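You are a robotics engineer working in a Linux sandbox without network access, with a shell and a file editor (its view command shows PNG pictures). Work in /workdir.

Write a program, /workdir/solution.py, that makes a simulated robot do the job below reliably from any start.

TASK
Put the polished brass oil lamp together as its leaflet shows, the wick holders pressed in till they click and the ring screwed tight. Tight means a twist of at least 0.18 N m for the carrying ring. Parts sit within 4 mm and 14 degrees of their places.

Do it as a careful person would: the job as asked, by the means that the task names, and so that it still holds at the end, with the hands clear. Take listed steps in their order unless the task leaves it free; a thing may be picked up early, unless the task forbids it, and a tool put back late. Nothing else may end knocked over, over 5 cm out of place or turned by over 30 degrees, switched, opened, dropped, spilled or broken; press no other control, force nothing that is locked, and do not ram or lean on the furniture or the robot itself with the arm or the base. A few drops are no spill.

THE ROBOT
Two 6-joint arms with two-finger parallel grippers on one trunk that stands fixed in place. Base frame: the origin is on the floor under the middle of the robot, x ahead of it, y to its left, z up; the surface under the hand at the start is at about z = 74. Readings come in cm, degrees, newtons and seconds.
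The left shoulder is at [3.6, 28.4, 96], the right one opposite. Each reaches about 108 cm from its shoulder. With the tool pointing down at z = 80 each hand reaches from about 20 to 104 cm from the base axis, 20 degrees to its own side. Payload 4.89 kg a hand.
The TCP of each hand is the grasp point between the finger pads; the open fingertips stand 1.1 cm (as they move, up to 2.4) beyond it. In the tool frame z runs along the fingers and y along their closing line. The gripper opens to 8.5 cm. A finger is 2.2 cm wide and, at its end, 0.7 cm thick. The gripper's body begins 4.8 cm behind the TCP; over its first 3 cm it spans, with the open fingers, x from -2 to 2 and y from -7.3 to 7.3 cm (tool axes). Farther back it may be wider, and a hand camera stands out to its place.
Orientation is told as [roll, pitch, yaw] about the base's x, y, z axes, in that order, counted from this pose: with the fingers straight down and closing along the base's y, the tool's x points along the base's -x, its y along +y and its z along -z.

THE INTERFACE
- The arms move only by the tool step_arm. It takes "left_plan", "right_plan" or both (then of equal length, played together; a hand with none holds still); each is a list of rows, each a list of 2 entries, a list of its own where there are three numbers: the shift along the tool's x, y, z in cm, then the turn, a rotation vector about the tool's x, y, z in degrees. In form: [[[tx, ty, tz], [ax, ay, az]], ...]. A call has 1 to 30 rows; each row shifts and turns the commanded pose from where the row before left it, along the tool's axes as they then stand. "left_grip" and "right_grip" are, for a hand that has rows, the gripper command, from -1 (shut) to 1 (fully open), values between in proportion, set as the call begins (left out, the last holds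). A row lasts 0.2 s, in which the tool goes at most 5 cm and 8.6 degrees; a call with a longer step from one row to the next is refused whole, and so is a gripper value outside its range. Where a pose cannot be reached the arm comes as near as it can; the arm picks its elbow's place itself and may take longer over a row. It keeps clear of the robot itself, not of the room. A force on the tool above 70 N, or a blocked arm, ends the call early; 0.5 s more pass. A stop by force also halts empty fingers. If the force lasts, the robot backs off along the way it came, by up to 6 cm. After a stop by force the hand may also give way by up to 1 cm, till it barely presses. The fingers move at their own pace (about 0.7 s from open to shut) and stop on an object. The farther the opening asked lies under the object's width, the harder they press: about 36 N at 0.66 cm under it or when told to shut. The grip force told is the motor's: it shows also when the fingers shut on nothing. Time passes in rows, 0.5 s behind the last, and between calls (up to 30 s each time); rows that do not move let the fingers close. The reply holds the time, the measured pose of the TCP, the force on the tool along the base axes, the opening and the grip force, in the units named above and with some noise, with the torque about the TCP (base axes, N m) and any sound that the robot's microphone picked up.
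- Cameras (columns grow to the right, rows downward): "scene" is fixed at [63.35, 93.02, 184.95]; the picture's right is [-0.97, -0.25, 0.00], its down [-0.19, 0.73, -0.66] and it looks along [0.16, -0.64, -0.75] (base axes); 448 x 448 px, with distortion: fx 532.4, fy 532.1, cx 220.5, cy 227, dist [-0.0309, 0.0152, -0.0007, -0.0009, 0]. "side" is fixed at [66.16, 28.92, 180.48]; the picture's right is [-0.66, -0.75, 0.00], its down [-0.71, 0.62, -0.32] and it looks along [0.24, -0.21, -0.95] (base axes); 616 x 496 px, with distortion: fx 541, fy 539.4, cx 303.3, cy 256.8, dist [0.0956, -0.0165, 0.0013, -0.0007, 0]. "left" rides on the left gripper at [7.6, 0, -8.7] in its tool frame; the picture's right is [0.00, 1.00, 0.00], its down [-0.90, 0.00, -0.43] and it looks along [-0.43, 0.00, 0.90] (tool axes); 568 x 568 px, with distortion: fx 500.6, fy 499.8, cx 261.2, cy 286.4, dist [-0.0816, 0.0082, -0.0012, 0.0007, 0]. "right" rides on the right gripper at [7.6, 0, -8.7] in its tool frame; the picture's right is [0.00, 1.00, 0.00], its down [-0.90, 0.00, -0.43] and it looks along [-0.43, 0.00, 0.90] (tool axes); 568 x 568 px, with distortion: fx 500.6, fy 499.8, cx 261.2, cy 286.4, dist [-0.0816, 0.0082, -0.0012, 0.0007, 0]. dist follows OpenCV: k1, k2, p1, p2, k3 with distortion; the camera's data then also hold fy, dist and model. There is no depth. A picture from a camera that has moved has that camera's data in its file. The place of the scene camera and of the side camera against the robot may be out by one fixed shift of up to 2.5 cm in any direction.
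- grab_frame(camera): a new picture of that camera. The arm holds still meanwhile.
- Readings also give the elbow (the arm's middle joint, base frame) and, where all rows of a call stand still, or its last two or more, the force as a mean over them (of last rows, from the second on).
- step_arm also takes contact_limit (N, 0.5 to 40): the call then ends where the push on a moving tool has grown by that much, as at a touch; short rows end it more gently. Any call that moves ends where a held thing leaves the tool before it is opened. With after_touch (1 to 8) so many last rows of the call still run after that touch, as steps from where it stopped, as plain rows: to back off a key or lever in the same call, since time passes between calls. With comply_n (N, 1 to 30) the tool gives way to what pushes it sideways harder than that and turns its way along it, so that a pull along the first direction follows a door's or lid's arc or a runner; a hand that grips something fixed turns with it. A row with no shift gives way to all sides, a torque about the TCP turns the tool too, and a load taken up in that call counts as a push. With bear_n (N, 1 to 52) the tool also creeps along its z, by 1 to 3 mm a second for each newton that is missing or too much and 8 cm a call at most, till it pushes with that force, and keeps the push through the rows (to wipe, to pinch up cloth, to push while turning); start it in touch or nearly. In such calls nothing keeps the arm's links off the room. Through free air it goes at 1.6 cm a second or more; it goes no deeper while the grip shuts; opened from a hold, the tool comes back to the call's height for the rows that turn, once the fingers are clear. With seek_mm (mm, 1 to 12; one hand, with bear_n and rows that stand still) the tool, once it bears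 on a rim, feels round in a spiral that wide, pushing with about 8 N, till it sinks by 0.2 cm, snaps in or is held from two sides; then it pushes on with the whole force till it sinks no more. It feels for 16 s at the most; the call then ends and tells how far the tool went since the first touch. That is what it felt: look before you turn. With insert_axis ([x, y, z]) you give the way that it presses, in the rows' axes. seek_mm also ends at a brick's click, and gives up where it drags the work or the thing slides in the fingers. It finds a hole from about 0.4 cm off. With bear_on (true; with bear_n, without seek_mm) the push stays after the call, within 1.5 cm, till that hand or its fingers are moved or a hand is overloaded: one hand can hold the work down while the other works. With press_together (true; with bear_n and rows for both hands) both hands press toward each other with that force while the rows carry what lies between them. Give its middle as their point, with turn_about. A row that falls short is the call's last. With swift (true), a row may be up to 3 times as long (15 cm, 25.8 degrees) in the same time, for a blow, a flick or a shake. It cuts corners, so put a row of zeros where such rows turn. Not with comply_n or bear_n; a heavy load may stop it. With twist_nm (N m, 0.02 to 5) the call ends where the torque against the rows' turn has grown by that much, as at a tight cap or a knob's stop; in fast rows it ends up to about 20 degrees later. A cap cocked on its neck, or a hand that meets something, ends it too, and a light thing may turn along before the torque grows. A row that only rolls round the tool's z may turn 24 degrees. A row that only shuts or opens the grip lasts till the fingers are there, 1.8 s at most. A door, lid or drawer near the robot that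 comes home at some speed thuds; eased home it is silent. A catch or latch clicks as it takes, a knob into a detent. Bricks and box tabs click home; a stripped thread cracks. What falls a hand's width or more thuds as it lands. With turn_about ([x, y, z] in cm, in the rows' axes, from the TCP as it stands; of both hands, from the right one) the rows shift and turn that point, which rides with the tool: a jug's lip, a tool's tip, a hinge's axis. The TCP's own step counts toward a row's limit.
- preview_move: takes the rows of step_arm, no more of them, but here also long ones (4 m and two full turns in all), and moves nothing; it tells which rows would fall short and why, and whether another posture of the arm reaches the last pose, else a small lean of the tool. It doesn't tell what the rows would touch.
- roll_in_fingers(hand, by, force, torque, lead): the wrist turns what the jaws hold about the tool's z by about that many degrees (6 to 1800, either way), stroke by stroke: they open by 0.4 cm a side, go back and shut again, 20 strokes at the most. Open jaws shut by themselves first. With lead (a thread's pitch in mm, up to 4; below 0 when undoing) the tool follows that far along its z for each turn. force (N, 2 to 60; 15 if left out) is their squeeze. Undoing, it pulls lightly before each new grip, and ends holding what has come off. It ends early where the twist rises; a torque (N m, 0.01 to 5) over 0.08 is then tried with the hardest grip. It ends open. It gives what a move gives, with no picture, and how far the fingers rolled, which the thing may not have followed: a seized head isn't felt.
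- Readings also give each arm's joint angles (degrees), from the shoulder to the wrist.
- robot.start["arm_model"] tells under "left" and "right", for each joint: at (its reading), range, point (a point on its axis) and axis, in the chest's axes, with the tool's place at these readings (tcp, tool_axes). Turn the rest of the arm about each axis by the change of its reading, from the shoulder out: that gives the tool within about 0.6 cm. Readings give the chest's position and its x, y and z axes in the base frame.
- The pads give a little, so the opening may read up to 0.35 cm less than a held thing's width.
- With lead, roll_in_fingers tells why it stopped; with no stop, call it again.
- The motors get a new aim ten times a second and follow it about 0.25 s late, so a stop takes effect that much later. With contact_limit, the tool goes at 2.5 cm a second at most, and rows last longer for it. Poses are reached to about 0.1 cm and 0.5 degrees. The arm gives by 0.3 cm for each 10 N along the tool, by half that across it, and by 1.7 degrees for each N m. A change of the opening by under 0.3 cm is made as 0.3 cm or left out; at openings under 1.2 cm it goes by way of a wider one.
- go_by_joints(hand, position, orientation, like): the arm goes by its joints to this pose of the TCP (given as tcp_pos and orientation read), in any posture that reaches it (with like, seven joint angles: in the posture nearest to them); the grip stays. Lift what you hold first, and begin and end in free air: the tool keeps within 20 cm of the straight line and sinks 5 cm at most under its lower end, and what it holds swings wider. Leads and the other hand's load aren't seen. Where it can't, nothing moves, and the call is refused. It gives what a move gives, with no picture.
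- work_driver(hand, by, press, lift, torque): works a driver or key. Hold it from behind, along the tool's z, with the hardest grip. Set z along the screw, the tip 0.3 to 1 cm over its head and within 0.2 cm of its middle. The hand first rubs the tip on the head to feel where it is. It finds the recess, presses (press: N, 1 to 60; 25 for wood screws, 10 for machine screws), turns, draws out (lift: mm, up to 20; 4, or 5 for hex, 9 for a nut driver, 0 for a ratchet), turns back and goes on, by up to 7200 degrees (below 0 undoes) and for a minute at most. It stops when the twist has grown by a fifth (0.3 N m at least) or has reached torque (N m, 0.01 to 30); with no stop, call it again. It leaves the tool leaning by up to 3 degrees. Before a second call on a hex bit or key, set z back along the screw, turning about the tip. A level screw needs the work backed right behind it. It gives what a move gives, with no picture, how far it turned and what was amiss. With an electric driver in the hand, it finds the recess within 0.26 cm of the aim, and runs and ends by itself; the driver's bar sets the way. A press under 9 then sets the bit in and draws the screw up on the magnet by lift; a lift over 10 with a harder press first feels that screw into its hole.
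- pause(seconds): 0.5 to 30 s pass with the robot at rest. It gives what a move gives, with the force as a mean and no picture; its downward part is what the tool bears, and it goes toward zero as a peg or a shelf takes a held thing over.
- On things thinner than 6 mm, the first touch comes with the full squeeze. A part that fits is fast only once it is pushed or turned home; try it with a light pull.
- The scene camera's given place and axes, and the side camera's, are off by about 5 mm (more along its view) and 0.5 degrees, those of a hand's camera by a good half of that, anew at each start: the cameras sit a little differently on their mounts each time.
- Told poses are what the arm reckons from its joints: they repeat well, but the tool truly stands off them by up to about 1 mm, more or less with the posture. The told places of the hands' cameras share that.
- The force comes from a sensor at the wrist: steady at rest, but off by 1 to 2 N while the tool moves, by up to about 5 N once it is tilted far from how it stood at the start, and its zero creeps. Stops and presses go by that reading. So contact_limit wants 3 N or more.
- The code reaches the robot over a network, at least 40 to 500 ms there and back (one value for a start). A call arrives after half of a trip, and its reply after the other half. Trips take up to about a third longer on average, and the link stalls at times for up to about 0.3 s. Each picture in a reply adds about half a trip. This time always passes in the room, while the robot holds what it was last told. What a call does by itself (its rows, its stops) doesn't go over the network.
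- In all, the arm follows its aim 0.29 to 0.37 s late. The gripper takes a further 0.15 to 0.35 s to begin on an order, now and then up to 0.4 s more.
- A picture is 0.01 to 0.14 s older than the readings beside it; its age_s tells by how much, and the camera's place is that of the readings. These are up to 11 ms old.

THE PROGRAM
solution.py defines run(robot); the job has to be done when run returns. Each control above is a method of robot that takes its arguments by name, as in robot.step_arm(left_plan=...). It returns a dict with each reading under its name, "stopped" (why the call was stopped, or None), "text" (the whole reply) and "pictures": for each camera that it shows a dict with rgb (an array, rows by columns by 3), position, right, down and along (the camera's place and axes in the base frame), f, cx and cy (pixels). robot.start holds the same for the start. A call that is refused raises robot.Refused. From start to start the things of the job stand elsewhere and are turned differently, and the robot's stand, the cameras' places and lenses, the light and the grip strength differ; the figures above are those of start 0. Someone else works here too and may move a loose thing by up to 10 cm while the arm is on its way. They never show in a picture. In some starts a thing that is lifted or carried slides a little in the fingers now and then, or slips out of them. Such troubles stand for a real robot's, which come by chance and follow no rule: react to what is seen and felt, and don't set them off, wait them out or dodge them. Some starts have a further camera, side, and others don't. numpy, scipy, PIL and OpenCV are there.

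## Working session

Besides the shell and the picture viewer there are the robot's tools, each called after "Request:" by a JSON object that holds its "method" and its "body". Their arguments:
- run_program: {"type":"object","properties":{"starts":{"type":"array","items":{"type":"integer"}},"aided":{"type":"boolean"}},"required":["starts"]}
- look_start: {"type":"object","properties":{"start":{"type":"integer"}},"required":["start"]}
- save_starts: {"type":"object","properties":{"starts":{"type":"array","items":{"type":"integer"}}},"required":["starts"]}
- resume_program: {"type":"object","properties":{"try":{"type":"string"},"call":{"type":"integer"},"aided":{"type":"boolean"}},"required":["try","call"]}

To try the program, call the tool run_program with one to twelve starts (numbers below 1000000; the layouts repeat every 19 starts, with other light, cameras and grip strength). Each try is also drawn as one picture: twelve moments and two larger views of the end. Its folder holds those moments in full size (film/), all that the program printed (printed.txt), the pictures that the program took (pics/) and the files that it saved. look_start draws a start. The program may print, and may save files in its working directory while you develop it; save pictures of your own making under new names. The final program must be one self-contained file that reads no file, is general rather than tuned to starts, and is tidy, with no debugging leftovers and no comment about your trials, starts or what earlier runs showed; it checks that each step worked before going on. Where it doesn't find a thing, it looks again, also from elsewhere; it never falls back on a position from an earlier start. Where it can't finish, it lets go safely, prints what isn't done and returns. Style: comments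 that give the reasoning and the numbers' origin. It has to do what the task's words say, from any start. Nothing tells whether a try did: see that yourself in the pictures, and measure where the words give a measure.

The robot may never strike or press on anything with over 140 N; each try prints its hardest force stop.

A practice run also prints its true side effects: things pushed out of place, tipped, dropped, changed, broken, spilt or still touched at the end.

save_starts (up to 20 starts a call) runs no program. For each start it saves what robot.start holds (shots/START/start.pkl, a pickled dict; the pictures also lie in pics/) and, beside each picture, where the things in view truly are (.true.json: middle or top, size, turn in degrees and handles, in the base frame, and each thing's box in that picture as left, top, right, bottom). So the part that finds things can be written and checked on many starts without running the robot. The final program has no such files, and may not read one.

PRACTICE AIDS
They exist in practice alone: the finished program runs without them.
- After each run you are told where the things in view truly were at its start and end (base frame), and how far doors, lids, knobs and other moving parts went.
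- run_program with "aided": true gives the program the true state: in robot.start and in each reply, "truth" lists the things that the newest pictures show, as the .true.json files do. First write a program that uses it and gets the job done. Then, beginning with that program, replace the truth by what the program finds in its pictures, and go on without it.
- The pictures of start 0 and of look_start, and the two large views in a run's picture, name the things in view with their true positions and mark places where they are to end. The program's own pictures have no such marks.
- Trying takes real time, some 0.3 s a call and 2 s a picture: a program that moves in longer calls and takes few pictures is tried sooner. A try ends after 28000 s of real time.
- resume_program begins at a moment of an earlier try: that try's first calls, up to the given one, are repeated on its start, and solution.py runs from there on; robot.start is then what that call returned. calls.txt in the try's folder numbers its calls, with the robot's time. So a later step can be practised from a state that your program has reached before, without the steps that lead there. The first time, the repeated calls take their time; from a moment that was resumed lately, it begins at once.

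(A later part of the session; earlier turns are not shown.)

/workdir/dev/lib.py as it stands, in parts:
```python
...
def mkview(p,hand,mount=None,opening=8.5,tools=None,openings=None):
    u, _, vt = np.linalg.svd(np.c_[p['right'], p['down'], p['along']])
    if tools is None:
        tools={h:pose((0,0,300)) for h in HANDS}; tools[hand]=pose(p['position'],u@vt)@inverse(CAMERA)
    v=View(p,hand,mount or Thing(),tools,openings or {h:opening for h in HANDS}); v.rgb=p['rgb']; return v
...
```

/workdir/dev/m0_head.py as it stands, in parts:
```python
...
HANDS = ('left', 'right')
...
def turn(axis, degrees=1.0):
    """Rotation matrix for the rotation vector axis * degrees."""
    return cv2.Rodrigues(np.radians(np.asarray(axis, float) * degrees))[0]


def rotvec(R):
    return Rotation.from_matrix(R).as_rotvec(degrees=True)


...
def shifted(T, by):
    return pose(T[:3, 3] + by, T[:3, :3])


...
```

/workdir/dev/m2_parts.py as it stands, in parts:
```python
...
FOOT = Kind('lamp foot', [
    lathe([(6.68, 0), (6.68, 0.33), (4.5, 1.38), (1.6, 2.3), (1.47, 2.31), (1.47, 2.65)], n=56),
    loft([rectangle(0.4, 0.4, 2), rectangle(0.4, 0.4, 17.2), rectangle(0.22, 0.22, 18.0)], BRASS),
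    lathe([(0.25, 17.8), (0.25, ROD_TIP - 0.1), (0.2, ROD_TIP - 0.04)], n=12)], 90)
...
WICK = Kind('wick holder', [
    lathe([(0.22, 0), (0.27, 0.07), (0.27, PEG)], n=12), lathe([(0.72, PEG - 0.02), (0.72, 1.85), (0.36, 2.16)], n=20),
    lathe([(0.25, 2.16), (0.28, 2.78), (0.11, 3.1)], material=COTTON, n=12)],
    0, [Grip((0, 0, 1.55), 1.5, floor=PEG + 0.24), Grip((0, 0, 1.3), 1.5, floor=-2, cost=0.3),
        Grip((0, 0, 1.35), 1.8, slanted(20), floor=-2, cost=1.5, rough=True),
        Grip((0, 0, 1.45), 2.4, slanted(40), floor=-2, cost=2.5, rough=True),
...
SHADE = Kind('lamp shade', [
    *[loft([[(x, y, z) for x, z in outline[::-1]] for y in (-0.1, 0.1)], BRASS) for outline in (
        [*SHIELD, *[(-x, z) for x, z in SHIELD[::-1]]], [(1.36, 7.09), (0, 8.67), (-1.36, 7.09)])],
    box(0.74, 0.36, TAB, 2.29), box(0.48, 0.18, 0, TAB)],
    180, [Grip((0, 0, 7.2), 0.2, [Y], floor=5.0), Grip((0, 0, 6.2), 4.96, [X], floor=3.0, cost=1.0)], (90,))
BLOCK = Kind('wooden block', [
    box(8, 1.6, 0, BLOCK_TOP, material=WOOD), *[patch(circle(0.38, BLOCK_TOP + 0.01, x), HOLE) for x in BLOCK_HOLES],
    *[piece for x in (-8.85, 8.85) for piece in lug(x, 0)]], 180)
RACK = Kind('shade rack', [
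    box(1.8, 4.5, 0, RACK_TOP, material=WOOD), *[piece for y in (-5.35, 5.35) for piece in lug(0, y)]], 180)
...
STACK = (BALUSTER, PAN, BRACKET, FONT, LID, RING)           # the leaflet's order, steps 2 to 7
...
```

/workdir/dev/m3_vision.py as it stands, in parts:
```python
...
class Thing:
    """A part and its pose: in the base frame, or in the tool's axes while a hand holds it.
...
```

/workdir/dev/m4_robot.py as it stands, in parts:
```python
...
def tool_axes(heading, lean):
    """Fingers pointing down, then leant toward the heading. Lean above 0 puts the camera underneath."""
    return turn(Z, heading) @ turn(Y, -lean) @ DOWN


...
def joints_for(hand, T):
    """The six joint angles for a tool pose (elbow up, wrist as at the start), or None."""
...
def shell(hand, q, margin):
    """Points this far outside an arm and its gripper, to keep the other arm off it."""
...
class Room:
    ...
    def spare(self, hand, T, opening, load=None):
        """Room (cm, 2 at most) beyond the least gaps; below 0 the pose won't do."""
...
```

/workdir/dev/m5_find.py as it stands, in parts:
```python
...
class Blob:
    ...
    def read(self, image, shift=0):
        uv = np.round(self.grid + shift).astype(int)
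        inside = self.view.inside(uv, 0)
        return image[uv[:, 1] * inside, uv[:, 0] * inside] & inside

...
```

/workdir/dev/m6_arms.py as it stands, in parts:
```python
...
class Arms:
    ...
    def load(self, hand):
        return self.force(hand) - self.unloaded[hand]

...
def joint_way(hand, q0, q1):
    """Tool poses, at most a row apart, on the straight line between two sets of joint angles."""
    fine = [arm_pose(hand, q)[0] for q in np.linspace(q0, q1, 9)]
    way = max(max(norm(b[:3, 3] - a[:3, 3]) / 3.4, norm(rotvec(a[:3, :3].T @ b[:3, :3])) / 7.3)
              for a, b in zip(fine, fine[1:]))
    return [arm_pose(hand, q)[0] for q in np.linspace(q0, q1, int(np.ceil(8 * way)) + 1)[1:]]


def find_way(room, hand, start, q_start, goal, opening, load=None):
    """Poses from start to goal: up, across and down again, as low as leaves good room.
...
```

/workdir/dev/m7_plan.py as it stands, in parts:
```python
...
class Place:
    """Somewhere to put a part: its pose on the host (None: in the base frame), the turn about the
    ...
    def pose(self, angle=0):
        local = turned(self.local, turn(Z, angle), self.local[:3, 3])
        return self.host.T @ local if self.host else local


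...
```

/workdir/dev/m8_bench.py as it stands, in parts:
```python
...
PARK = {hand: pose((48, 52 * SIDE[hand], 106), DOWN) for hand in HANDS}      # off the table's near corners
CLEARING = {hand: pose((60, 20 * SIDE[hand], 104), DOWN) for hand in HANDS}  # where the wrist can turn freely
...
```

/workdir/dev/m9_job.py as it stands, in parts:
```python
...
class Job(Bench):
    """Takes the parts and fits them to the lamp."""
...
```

Request:
{"method": "resume_program", "body": {"try": "011_start3", "call": 328, "aided": true}}

```text
start 3: the program ran to its end; ended at 1339 s after 361 calls; force stops 0; side effects: none; picture: runs/012_start3/film.png
truly, at the start (base frame, cm): baluster middle [74.9, 33.6, 76.3], turned 36.0 degrees; drip pan middle [92.0, 32.1, 74.9], turned -119.0 degrees; shade bracket middle [62.2, 42.2, 74.7], turned -103.0 degrees; oil font middle [90.4, -13.7, 75.8], turned 15.0 degrees; font lid middle [68.8, 11.0, 76.1], turned 116.0 degrees; lamp shade middle [85.0, -24.2, 78.6], turned -90.0 degrees; lamp shade middle [85.0, -29.8, 78.6], turned -90.0 degrees; wick holder middle [81.0, -15.3, 74.7], turned -15.0 degrees; wick holder middle [75.0, -7.4, 74.7], turned 98.0 degrees; wick holder middle [64.5, -25.0, 74.7], turned 88.0 degrees; wick holder middle [71.6, -4.4, 74.7], turned 91.0 degrees; carrying ring middle [61.0, 21.1, 74.9], turned 68.0 degrees; lamp foot middle [81.0, 10.0, 83.5], turned -90.0 degrees
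truly, at the end (base frame, cm): baluster middle [81.1, 10.0, 78.9], turned -111.0 degrees; drip pan middle [81.0, 10.1, 82.1], turned -136.0 degrees; shade bracket middle [81.0, 10.1, 83.7], turned -92.0 degrees; oil font middle [81.0, 10.0, 86.2], turned -2.0 degrees; font lid middle [81.0, 10.0, 90.1], turned 114.0 degrees; lamp shade middle [85.0, -24.2, 78.6], turned -90.0 degrees; lamp shade middle [81.2, 17.7, 87.4], turned -92.0 degrees; wick holder middle [84.9, 5.9, 88.5], turned -124.0 degrees; wick holder middle [77.1, 14.2, 88.5], turned 178.0 degrees; wick holder middle [76.9, 6.2, 88.5], turned 179.0 degrees; wick holder middle [85.1, 13.9, 88.5], turned 118.0 degrees; carrying ring middle [81.1, 10.0, 94.9], turned 40.0 degrees
359 wick holder: it did not click
389 wick holder: it did not click
515 wick holder: it did not click
516 wick holder: no free way for the right hand
517 wick holder: no free way for the right hand
577 lamp shade: stopped in row 5 (right hand): the held thing left the tool; the commanded pose is now the measured one
687 Stopped: the lamp shade is nowhere to be seen. Not on the lamp: lamp shade.
```

```bash
cd /workdir; grep -E '^#' runs/012_start3/log.txt | grep -vE 'settled|down' | sed 's/array//g' | cut -c1-170 | head -150
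```

```text
#   CARRY wick holder left grip 0 h91 l-8 > h-47 l82 2.5 [71.59 -4.36 74.77] [85.13 13.94 87.1 ]
#   seen wick holder [-0.04  0.05  0.  ] 0.99 80
#   held 1.48 [ 0.02  0.04 -0.01] [ 0.21 -0.    0.  ] (0.8910891089108911, 101)
#   lined [-0.   -0.03 -0.1 ] [-0.11  0.07 -0.43] [([-0.3,  1.6,  0.4,  0.1,  0. ,  0. ]), ([ 0.4,  0.4,  0.3, -0.1, -0. , -0.3])] [([ 0.82, 99.  ]), ([  0.67, 215.  ]), 
#   lowered [-0.01  0.07  0.15] [-1.4  1.4 -1.5]
#   press [ 0.   -0.07  0.1 ] [ 0.29 -0.02  0.8 ] 0.93 
#   press [-0.02 -0.07  0.07] [ 0.36 -0.27  5.86] 0.96 
#   press [-0.05 -0.06  0.02] [ 0.48 -0.29 10.24] 0.99 
#   press [ 0.01 -0.09 -0.71] [ 0.51 -0.52  4.87] 1.48 
#   press [ 0.   -0.09 -0.72] [ 0.21 -0.29  4.71] 1.48 
#   press [-0.01 -0.08 -0.75] [ 0.61 -0.29 11.9 ] 1.48 
#   press [-0.02 -0.08 -1.02] [ 0.61 -0.67 12.79] 1.48 
#   eased [ 0.   -0.09 -0.99] [ 0.24 -0.49  1.39]
# wick holder: it did not click
#   CARRY wick holder left grip 0 h-2 l-4 > h-2 l-4 1.7 [85.13 13.97 88.59] [85.14 13.97 87.04]
#   seen wick holder [0.12 0.01 0.  ] 1.0 38
#   swept 0.11 [ 0.07  0.   -0.38] [-0.09 -8.35 -0.01] 0.654320987654321 (0.5975609756097561, 82)
#   held 1.48 [0.03 0.04 0.02] [-0.3  -0.27  0.  ] (0.654320987654321, 81)
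#   swept 0.07 [-0.   -0.   -0.19] [-0.04 -3.88 -0.01] 0.6447368421052632 (0.6447368421052632, 76)
#   lined [ 0.01 -0.02 -0.06] [ 0.09 -0.06  0.36] [([-0.4,  0.4,  0.7,  0. ,  0. ,  0. ]), ([ 0.1,  0.5,  0.2, -0.3,  0.2,  0.1])] [([ 0.58, 65.  ]), ([  0.94, 146.  ]), 
#   lowered [ 0.08 -0.01  0.08] [-0.5  0.5  1.5]
#   press [-0.01 -0.05 -0.09] [-0.06 -0.44  0.8 ] 0.93 
#   press [-0.02 -0.04 -0.12] [-0.34 -0.63  5.01] 0.96 
#   press [-0.03 -0.03 -0.59] [-0.65 -0.75  4.09] 1.48 
#   press [-0.02 -0.04 -0.6 ] [-1.1  -0.55  5.16] 1.48 
#   press [-0.01 -0.05 -0.61] [-1.57 -0.48  8.64] 1.48 
#   press [-0.03 -0.06 -0.62] [-0.29  0.2  13.51] 1.48 
#   press [-0.01 -0.06 -0.83] [ 0.26  0.1  14.05] 1.48 
#   press [-0.02 -0.05 -1.16] [-0.35 -0.88 15.88] 1.48 
#   eased [-0.06 -0.06 -1.16] [ 1.23 -0.24  2.56]
# wick holder: it did not click
#   CARRY wick holder left grip 0 h43 l-12 > h28 l-12 2.1 [85.1  13.97 88.62] [85.1  13.98 87.07]
#   seen wick holder [0.02 0.07 0.  ] 1.0 39
#   swept 0.08 [-0.89  0.01  0.11] [  0.06 -17.09   0.02] 0.6666666666666666 (0.581081081081081, 74)
#   held 1.48 [0.   0.02 0.04] [-0.03 -0.5   0.  ] (0.6666666666666666, 84)
#   lined [ 0.08 -0.01 -0.11] [-0.37  0.8  -0.08] [([-0.1,  0.5,  0.9, -0.1, -0.3,  0. ]), ([-0.5,  0.7,  0.1, -0.3, -0.1,  0. ])] [([ 0.66, 65.  ]), ([  0.93, 246.  ]), 
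#   lowered [0.01 0.03 0.16] [0.8 0.9 0.3]
#   press [-0.   -0.02 -0.06] [ 0.01 -0.21  1.85] 0.87 
#   press [ 0.01 -0.02 -0.09] [-0.23 -0.02  5.38] 0.93 
#   press [ 0.03 -0.02 -0.11] [-0.38  0.01  9.05] 0.93 
#   press [ 0.06  0.   -0.16] [ 0.17  0.12 12.92] 0.96 
#   press [ 0.09  0.   -0.19] [-0.61  0.18 18.03] 0.99 
#   press [-0.   -0.03 -1.37] [ 0.43 -0.4  11.87] 1.48 heard: snap
#   eased [-0.01 -0.04 -1.34] [  0.38  -0.92 -10.95]
#   seated [-0.1 -0.   0.2  0.5  0.2  0. ] [ 0.01 -0.    0.14] 1.0 46
#   == state wick holder at call 419
#   CARRY wick holder right grip 0 h-15 l-12 > h58 l78 2.2 [ 81.06 -15.3   74.77] [84.89  5.95 87.07]
#   seen wick holder [0.04 0.03 0.  ] 0.99 80
#   held 1.48 [-0.03  0.06 -0.02] [ 0.76 -0.17 -0.  ] (0.8962264150943396, 106)
#   lined [-0.08 -0.06 -0.02] [ 0.14 -0.16  0.28] [([-0.1,  1.3, -0.5,  0.1,  0.1,  0. ]), ([-0.8, -0.4, -0.9,  0.2, -0.3,  0.1])] [([  0.81, 106.  ]), ([  0.68, 194.  ])
#   lowered [ 0.   -0.03  0.19] [ 2.  -0.1  1.5]
#   press [0.01 0.01 0.18] [0.65 0.39 0.85] 0.93 
#   press [0.03 0.04 0.14] [ 1.23 -0.61  5.81] 0.96 
#   press [0.02 0.05 0.2 ] [ 1.03  0.8  11.2 ] 0.64 
#   press [0.03 0.05 0.14] [ 1.69  0.98 16.11] 0.81 
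#   press [0.03 0.08 0.03] [ 1.42  0.83 20.86] 0.81 heard: snap
#   eased [0.06 0.08 0.07] [0.88 0.46 7.01]
#   eased [0.09 0.07 0.14] [0.53 0.28 1.39]
#   seated [-1.   0.1  0.6 -0.3 -0.3 -0.3] [-0.   -0.01  0.01] 0.65 85
#   == state wick holder at call 450
#   CARRY wick holder right grip 0 h98 l-8 > h-2 l82 2.0 [75.   -7.42 74.77] [76.96 13.99 87.03]
#   seen wick holder [-0.02  0.09  0.  ] 0.96 79
#   held 1.48 [ 0.03  0.06 -0.02] [ 0.22  0.13 -0.  ] (0.8155339805825242, 103)
#   lined [ 0.04  0.19 -0.  ] [-0.04 -0.29  0.1 ] [([-0.6, -0.1, -0.3, -0.1,  0.1,  0. ]), ([-1.6, -0.6, -1.2,  0.6, -0.4, -0. ])] [([  0.8, 104. ]), ([  0.62, 222.  ]), 
#   lowered [-0.03  0.03  0.15] [ 1.4 -1.3  2. ]
#   press [ 0.   -0.03  0.17] [0.44 0.33 1.69] 0.93 
#   press [-0.01 -0.03  0.14] [0.73 0.12 5.8 ] 0.96 
#   press [-0.02 -0.01  0.15] [0.9  0.15 9.46] 0.96 
#   press [-0.03 -0.02  0.12] [ 1.11  0.15 12.95] 0.99 
#   press [ 0.03 -0.01  0.12] [ 1.97  0.38 18.45] 0.55 heard: snap
#   eased [ 0.05 -0.03  0.13] [1.45 0.14 9.15]
#   eased [ 0.07 -0.03  0.16] [0.99 0.16 1.93]
#   seated [ 0.1  0.5  0.4  0.5 -0.7 -0.3] [-0.01 -0.01  0.03] 0.66 87
#   == state wick holder at call 482
#   CARRY wick holder right grip 0 h89 l-8 > h-2 l82 2.6 [ 64.52 -25.06  74.77] [76.61  6.2  87.01]
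#   seen wick holder [0.01 0.1  0.  ] 0.99 81
#   held 1.48 [ 0.02  0.06 -0.04] [ 0.45  0.   -0.  ] (0.8532110091743119, 109)
#   lined [0.15 0.03 0.02] [-0.05 -0.1  -0.19] [([-0.6,  0.4, -0.5, -0. ,  0. ,  0. ]), ([-1.2, -0.7, -1.1,  0.5, -0.3,  0.2])] [([  0.81, 105.  ]), ([  0.65, 264.  ]), (
#   lowered [-0.02 -0.01  0.16] [ 1.5 -1.9  2.6]
#   press [-0.   -0.02  0.19] [0.05 0.28 1.49] 0.96 
#   press [-0.01 -0.03  0.16] [0.44 0.18 5.98] 0.96 
#   press [-0.04  0.02 -0.3 ] [ 0.54 -0.04  6.62] 1.48 
#   press [-0.05  0.01 -0.33] [ 0.28 -0.38  6.  ] 1.48 
#   press [-0.02 -0.01 -0.35] [-1.59 -2.12  9.51] 1.45 
#   press [-0.07 -0.03 -0.47] [ 0.26 -0.89 13.99] 1.45 
#   press [-0.07 -0.   -0.77] [ 0.41 -0.47 12.66] 1.48 
#   press [-0.07 -0.05 -0.93] [ 0.31  1.   13.98] 1.48 
#   press [-0.07 -0.03 -1.17] [ 0.96 -0.67 16.07] 1.48 
#   eased [-0.01 -0.02 -1.12] [-1.37 -1.13  4.28]
#   eased [-0.02 -0.09 -1.11] [-0.31  0.34  0.75]
# wick holder: it did not click
#   CARRY wick holder right grip 0 h28 l0 > h28 l0 1.6 [76.7   6.24 88.53] [76.7   6.24 86.98]
# wick holder: no free way for the right hand
#   CARRY wick holder right grip 0 h28 l8 > h28 l8 1.8 [76.7   6.24 88.53] [76.7   6.24 86.98]
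# wick holder: no free way for the right hand
#   CARRY wick holder left grip 0 h-2 l4 > h-2 l4 1.8 [76.7   6.24 88.53] [76.7   6.24 86.98]
#   seen wick holder [ 0.34 -0.06  0.  ] 1.0 23
#   held 1.48 [ 0.04 -0.07  0.09] [-0.15  0.06 -0.  ] (0.7419354838709677, 62)
#   lined [ 0.24 -0.04  0.01] [ 0.13 -1.61  0.32] [([-1.1,  0.9,  0.3, -0.3,  0.6,  0. ]), ([ 0.3,  0.4, -0.5, -0.1,  0.2,  0.1])] [([ 0.78, 46.  ]), ([  0.84, 114.  ]), 
#   lowered [ 0.04 -0.02  0.11] [0.4 1.  1. ]
#   press [-0.04 -0.06 -0.01] [ 0.15 -0.24  0.8 ] 0.87 
#   press [ 0.   -0.04 -0.04] [-1.55 -1.23  5.21] 0.87 
#   press [-0.04 -0.05 -0.07] [-0.87 -0.68  8.85] 0.93 
#   press [-0.04 -0.06 -0.09] [-1.31 -0.29 12.43] 0.96 
#   press [-0.07 -0.04 -0.12] [-0.49 -0.95 17.17] 0.99 
#   press [-0.06 -0.07 -0.14] [-1.22  0.07 20.75] 0.99 
#   press [-0.08 -0.08 -0.17] [-2.5  -0.35 25.63] 0.84 heard: snap
#   eased [-0.11 -0.06 -0.06] [ 0.24 -1.14 15.93]
#   eased [-0.13 -0.05 -0.03] [ 1.18 -2.7   4.44]
#   eased [-0.13 -0.06 -0.02] [ 0.04 -0.68  2.65]
#   seated [ 0.1  0.1  0.7 -0.5 -0.2 -0.1] [ 0.   -0.01  0.09] 1.0 27
#   == state wick holder at call 550
#   CARRY lamp shade right grip 0 h0 l24 > h-2 l24 1.0 [ 85.01 -29.89  78.69] [81.24 17.72 83.12]
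#   seen lamp shade [-0.05  0.05  0.  ] 0.95 156
#   held 0.2 [-0.02 -0.02  0.01] [ 0.1  -0.08  0.  ] (0.927536231884058, 138)
#   lined [-0.14 -0.06  0.22] [-0.04 -0.27  0.34] [([ 0.1, -0.1, -1.6,  0.1,  0.1, -0.1]), ([-0.9, -0.1, -0.9,  0.1, -0.3,  0.2])] [([  0.89, 133.  ]), ([ 1., 87.]), ([ 0
#   lowered [0.01 0.01 0.07] [ 0.1 -0.6  0.9]
#   seated [ 0.   0.3  1.  -0.4  1.2 -0.4] [0.   0.01 0.05] 1.0 131
#   == state lamp shade at call 570
#   CARRY lamp shade right grip 0 h0 l32 > h-2 l32 1.1 [ 85.01 -24.29  78.69] [80.62  2.49 83.19]
#   seen lamp shade [-0.09  0.05  0.  ] 0.98 111
# lamp shade: stopped in row 5 (right hand): the held thing left the tool; the commanded pose is now the measured one
# Stopped: the lamp shade is nowhere to be seen. Not on the lamp: lamp shade.
```

View /workdir/runs/012_start3/film.png

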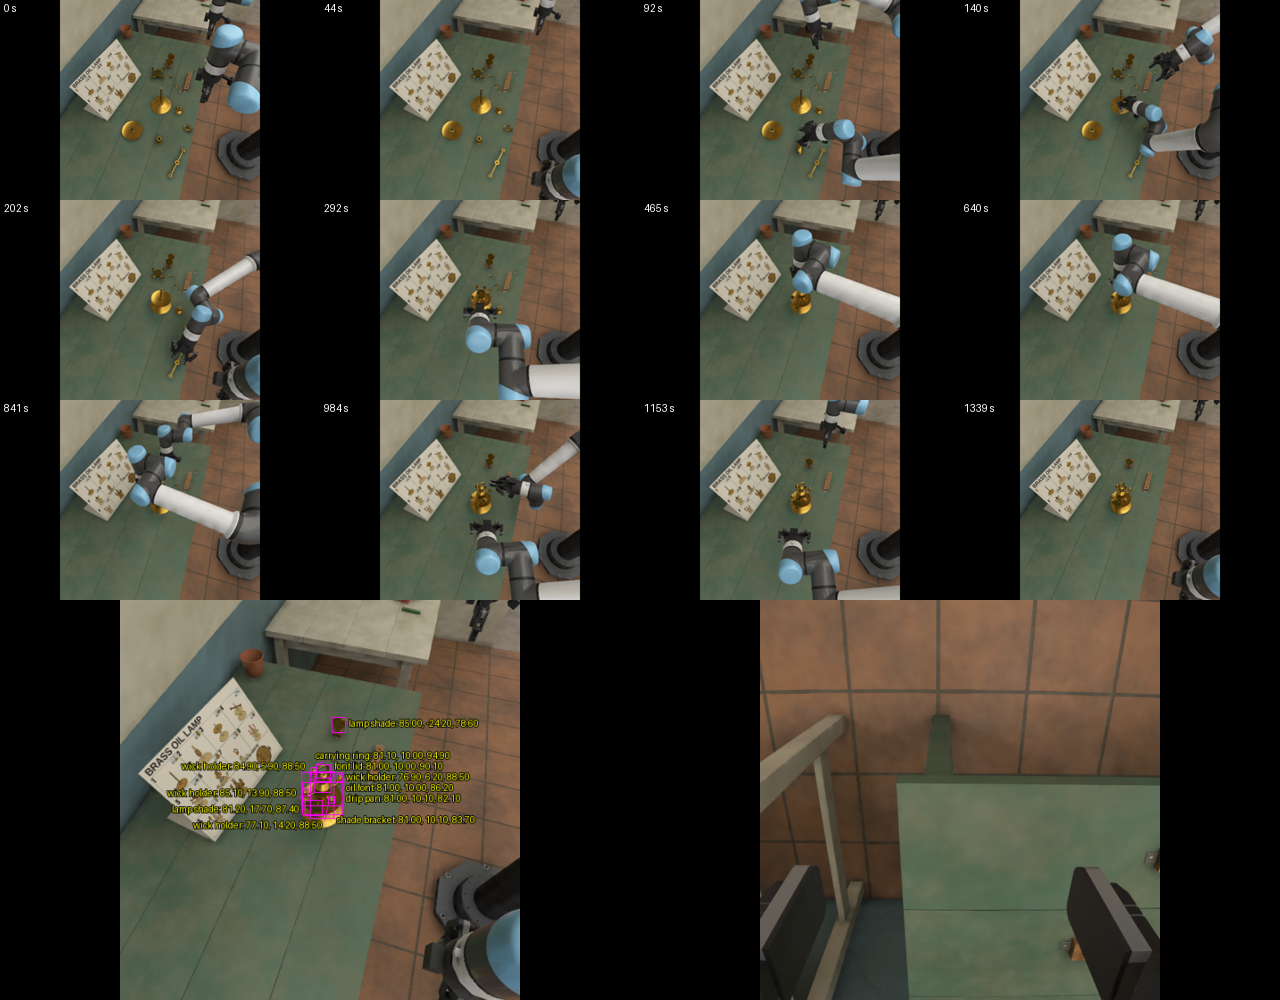

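```bash
cd /workdir/dev; grep -B12 -A8 'no free way for the right' ../runs/012_start3/log.txt | grep -vE '^#   (press|eased)' | cut -c1-170 | head -30; grep -A12 'lamp shade: stopped' ../runs/012_start3/log.txt | cut -c1-200;  grep -B6 'lamp shade: stopped' ../runs/012_start3/log.txt | cut -c1-200
```

```text
511 1013.2 R 4  [75.34, 6.25, 89.31] h-2 l79 F [1.81, -2.25, 16.68] [0.0, -0.2, 0.13] 1.48  
512 1014.7 R 4  [75.4, 6.26, 89.36] h-2 l79 F [-0.52, -2.71, 4.89] [0.01, -0.06, 0.12] 1.48  
513 1016.2 R 4  [75.39, 6.19, 89.37] h-2 l78 F [0.54, -1.24, 1.36] [0.03, -0.09, 0.15] 1.48  
514 1017.6 R 1 {'grip': -0.48} [75.39, 6.19, 89.37] h-2 l78 F [0.83, -1.54, 0.89] [0.04, -0.01, 0.21] 2.23  
515 1018.7 R 2  [75.39, 6.21, 91.38] h-2 l78 F [0.7, -1.3, 0.3] [0.02, -0.1, 0.11] 2.23  
# wick holder: it did not click
#   CARRY wick holder right grip 0 h28 l0 > h28 l0 1.6 [76.7   6.24 88.53] [76.7   6.24 86.98]
516 1024.4 L 13  [47.97, 52.01, 106.01] h-0 l0 F [-0.1, 0.4, -0.1] [-0.02, -0.01, 0.02] 8.53  
# wick holder: no free way for the right hand
#   CARRY wick holder right grip 0 h28 l8 > h28 l8 1.8 [76.7   6.24 88.53] [76.7   6.24 86.98]
517 1029.9 L 1  [48.0, 52.01, 106.0] h-0 l0 F [-0.3, 0.2, -0.4] [0.0, -0.04, 0.03] 8.53  
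# wick holder: no free way for the right hand
#   CARRY wick holder left grip 0 h-2 l4 > h-2 l4 1.8 [76.7   6.24 88.53] [76.7   6.24 86.98]
518 1041.0 R 29  [48.17, -52.02, 106.33] h0 l-0 F [-0.4, -0.1, -0.3] [0.02, -0.05, 0.01] 2.23  
519 1046.1 L 22 {'grip': -0.13} [76.64, 6.29, 95.14] h-2 l4 F [-0.5, 0.8, 0.1] [-0.09, -0.06, -0.01] 3.68  
520 picture left
#   seen wick holder [ 0.34 -0.06  0.  ] 1.0 23
521 1048.8 L 4 {'contact_limit': 6} [77.04, 6.16, 91.39] h-2 l4 F [-0.4, 0.6, 0.0] [-0.06, -0.05, 0.03] 3.68  
522 1050.5 L 5 {'contact_limit': 5} [77.04, 6.17, 90.53] h-2 l4 F [-0.6, 0.8, 0.1] [-0.08, -0.09, 0.03] 3.68  
#   down None [ 0.04 -0.01 -0.01]
# lamp shade: stopped in row 5 (right hand): the held thing left the tool; the commanded pose is now the measured one
578 1150.4 R 1 {'grip': -0.44} [84.23, -24.19, 87.65] h0 l32 F [0.3, -1.34, -0.24] [0.19, -0.06, 0.08] 2.41  
579 1151.5 R 2  [84.24, -24.17, 90.65] h0 l32 F [0.5, -0.8, 0.0] [0.12, -0.01, 0.04] 2.41  
580 1153.5 R 6 {'grip': 1.0} [74.98, -24.15, 99.26] h-0 l2 F [-0.2, -0.7, -0.6] [0.12, -0.04, 0.01] 8.47  
581 picture right OFF lamp shade [-3.88 41.89  8.91] tilt +0 true [85.0, -24.2, 78.6] t0 y-90.0
582 1156.4 R 10 {'grip': 1.0} [81.59, -33.49, 99.17] h70 l2 F [-0.7, -0.6, -0.1] [0.08, -0.11, 0.01] 8.47  
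583 picture right
584 1161.3 R 20 {'grip': 1.0} [81.51, -14.95, 99.25] h-70 l2 F [-0.7, -0.8, 0.5] [0.12, -0.12, 0.0] 8.47  
585 picture right
586 1163.2 R 5 {'grip': 1.0} [86.84, -16.35, 99.22] h-35 l2 F [-0.8, -0.3, -0.3] [0.05, -0.12, 0.01] 8.47  
587 picture right
588 1166.2 R 10 {'grip': 1.0} [61.87, -16.33, 99.18] h-35 l2 F [-0.6, -0.2, 0.4] [0.06, -0.07, 0.0] 8.47  
589 picture right
573 1143.0 R 4 {'contact_limit': 6} [84.18, -24.27, 83.51] h-0 l32 F [-0.3, -1.2, 0.1] [0.17, -0.1, 0.11] 2.41  
574 1144.8 R 5 {'contact_limit': 5} [84.23, -24.13, 82.68] h0 l32 F [0.5, -1.2, 0.6] [0.17, 0.03, 0.09] 2.41  
#   down None [0.01 0.1  0.01]
575 1146.3 R 1 {'grip': -1.0} [84.23, -24.15, 82.67] h0 l32 F [0.33, -1.47, 0.22] [0.14, -0.02, 0.07] 0.2  
576 1147.2 R 1  [84.23, -24.15, 82.67] h0 l32 F [0.3, -1.95, 0.26] [0.11, 0.0, 0.06] 0.2  
577 1148.8 R 5  [84.23, -24.19, 87.65] h0 l32 F [0.3, -1.1, 0.0] [0.18, -0.04, 0.09] 0.0 stopped in row 5 (right hand): the held thing left the tool; the commanded pose is now the measured one 
# lamp shade: stopped in row 5 (right hand): the held thing left the tool; the commanded pose is now the measured one
```

```bash
cd /workdir/dev; cat >> lib.py <<'E'
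def looks(run):
    f=open(f'/workdir/runs/{run}/looks.pkl','rb'); L=[]
    while True:
        try: L.append(pickle.load(f))
        except EOFError: return L
KN={k.name:k for k in (FOOT,*STACK,WICK,SHADE,BLOCK,RACK)}
class FakeRobot:
    start={}
def bench(st,run=None):
    b=Job(FakeRobot()); b.things=[]
    for name,T,hand,extra in st['things']:
        T=np.array(T); t=Thing(KN[name],pose(T[:3,3],turn(rotvec(T[:3,:3])))); t.hand=hand; b.things.append(t)
    for t,(name,T,hand,p) in zip(b.things,st['things']):
        if p: t.place=Place(b.things[p[0]],*p[1:])
    b.lamp=[b.things[i] for i in st['lamp']]; b.table=st['table']
    for h in HANDS: b.mounts[h].T=np.array(st['mounts'][h])
    if run: b.leaflet=pickle.load(open(sorted(glob.glob(f'/workdir/runs/{run}/state_*.pkl'))[0],'rb'))['leaflet']
    return b
def view_of(run,l,b):
    n=l['call']; h=l['hand']
    f=[f for f in glob.glob(f'/workdir/runs/{run}/pics/*_{h}.png') if int(f.split('/')[-1].split('_')[0])==n][0]
    p=json.load(open(f[:-4]+'.json')); p['rgb']=cv2.imread(f)[:,:,::-1]
    return mkview(p,h,b.mounts[h],tools=l['tools'],openings=l['openings'])
E
cat > t1.py <<'E'
exec(open('lib.py').read())
run='012_start3'
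l=[l for l in looks(run) if l['call']==520][0]; b=bench(l,run)
start=pose((75.39,6.21,91.38),tool_axes(-2,78)); goal=pose((76.7,6.24,95.1),tool_axes(28,0))
room=b.room()
print(joints_for('right',start),joints_for('right',goal),[room.spare('right',T,3.7) for T in (start,goal)],room.spare('right',start,2.2))
for g in (goal,CLEARING['right']):
    try: print(len(find_way(room,'right',start,joints_for('right',start),g,3.7)))
    except Trouble as e: print(e)
try: print(len(find_way(room,'right',CLEARING['right'],None,goal,3.7)))
except Trouble as e: print(e)
for dz in range(0,16,2): print(dz,joints_for('right',shifted(goal,dz*Z)))
E
python3 t1.py; ls ../runs/012_start3/pics | head -3;  ls ../runs/012_start3/pics | tail -3
```

```text
[ 35.47  61.48  77.42 213.91 126.51   9.05] [25.3  56.25 34.21 90.46 90.   -2.7 ] [np.float64(1.3126236496615016), np.float64(1.6654398020374621)] 0.5770127887989971
21
no free way for the right hand
11
0 [25.3  56.25 34.21 90.46 90.   -2.7 ]
2 [25.3  56.34 31.12 87.45 90.   -2.7 ]
4 [25.3  56.74 27.42 84.16 90.   -2.7 ]
6 [25.3  57.59 22.83 80.42 90.   -2.7 ]
8 [25.3  59.23 16.66 75.89 90.   -2.7 ]
10 None
12 None
14 None
373_left.json
373_left.png
376_left.json
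743_left.png
745_left.json
745_left.png
```

```bash
cd /workdir/dev; cat > t1.py <<'E'
exec(open('lib.py').read())
run='012_start3'
L=looks(run); print(len(L),len(glob.glob(f'../runs/{run}/pics/*.png')))
l=[l for l in L if l['call']==520][0]; b=bench(l,run)
start=pose((75.39,6.21,91.38),tool_axes(-2,78)); goal=pose((76.7,6.24,95.1),tool_axes(28,0))
room=b.room(more=[shell('left',joints_for('left',PARK['left']),3.0)])
for A,B in ((start,goal),(start,CLEARING['right'])):
  for h in (0,21,31):
    up=shifted(A,max(74+h-A[2,3],0)*Z); ov=shifted(B,max(74+h-B[2,3],0)*Z)
    if joints_for('right',ov) is None: continue
    way=joint_way('right',joints_for('right',up),joints_for('right',ov))
    print(h,np.array([room.spare('right',T,3.7) for T in way]))
E
python3 t1.py
```

```text
92 93
0 [-0.2  -0.2  -0.2  -0.2  -0.2  -0.2  -0.2  -0.2  -0.2  -0.2  -0.03  1.67]
21 [-0.2  -0.2  -0.2  -0.04 -0.11 -0.03 -0.05 -0.2  -0.2  -0.2   0.06  1.67]
0 [1.13 1.4  1.02 1.65 2.   2.   2.   2.   2.   2.   2.   2.   2.   2.   2.   2.   2.  ]
21 [0.58 1.35 2.   2.   2.   2.   2.   2.   2.   2.   2.   2.   2.   2.   2.   2.   2.  ]
31 [2. 2. 2. 2. 2. 2. 2. 2. 2. 2. 2. 2. 2. 2. 2.]
```

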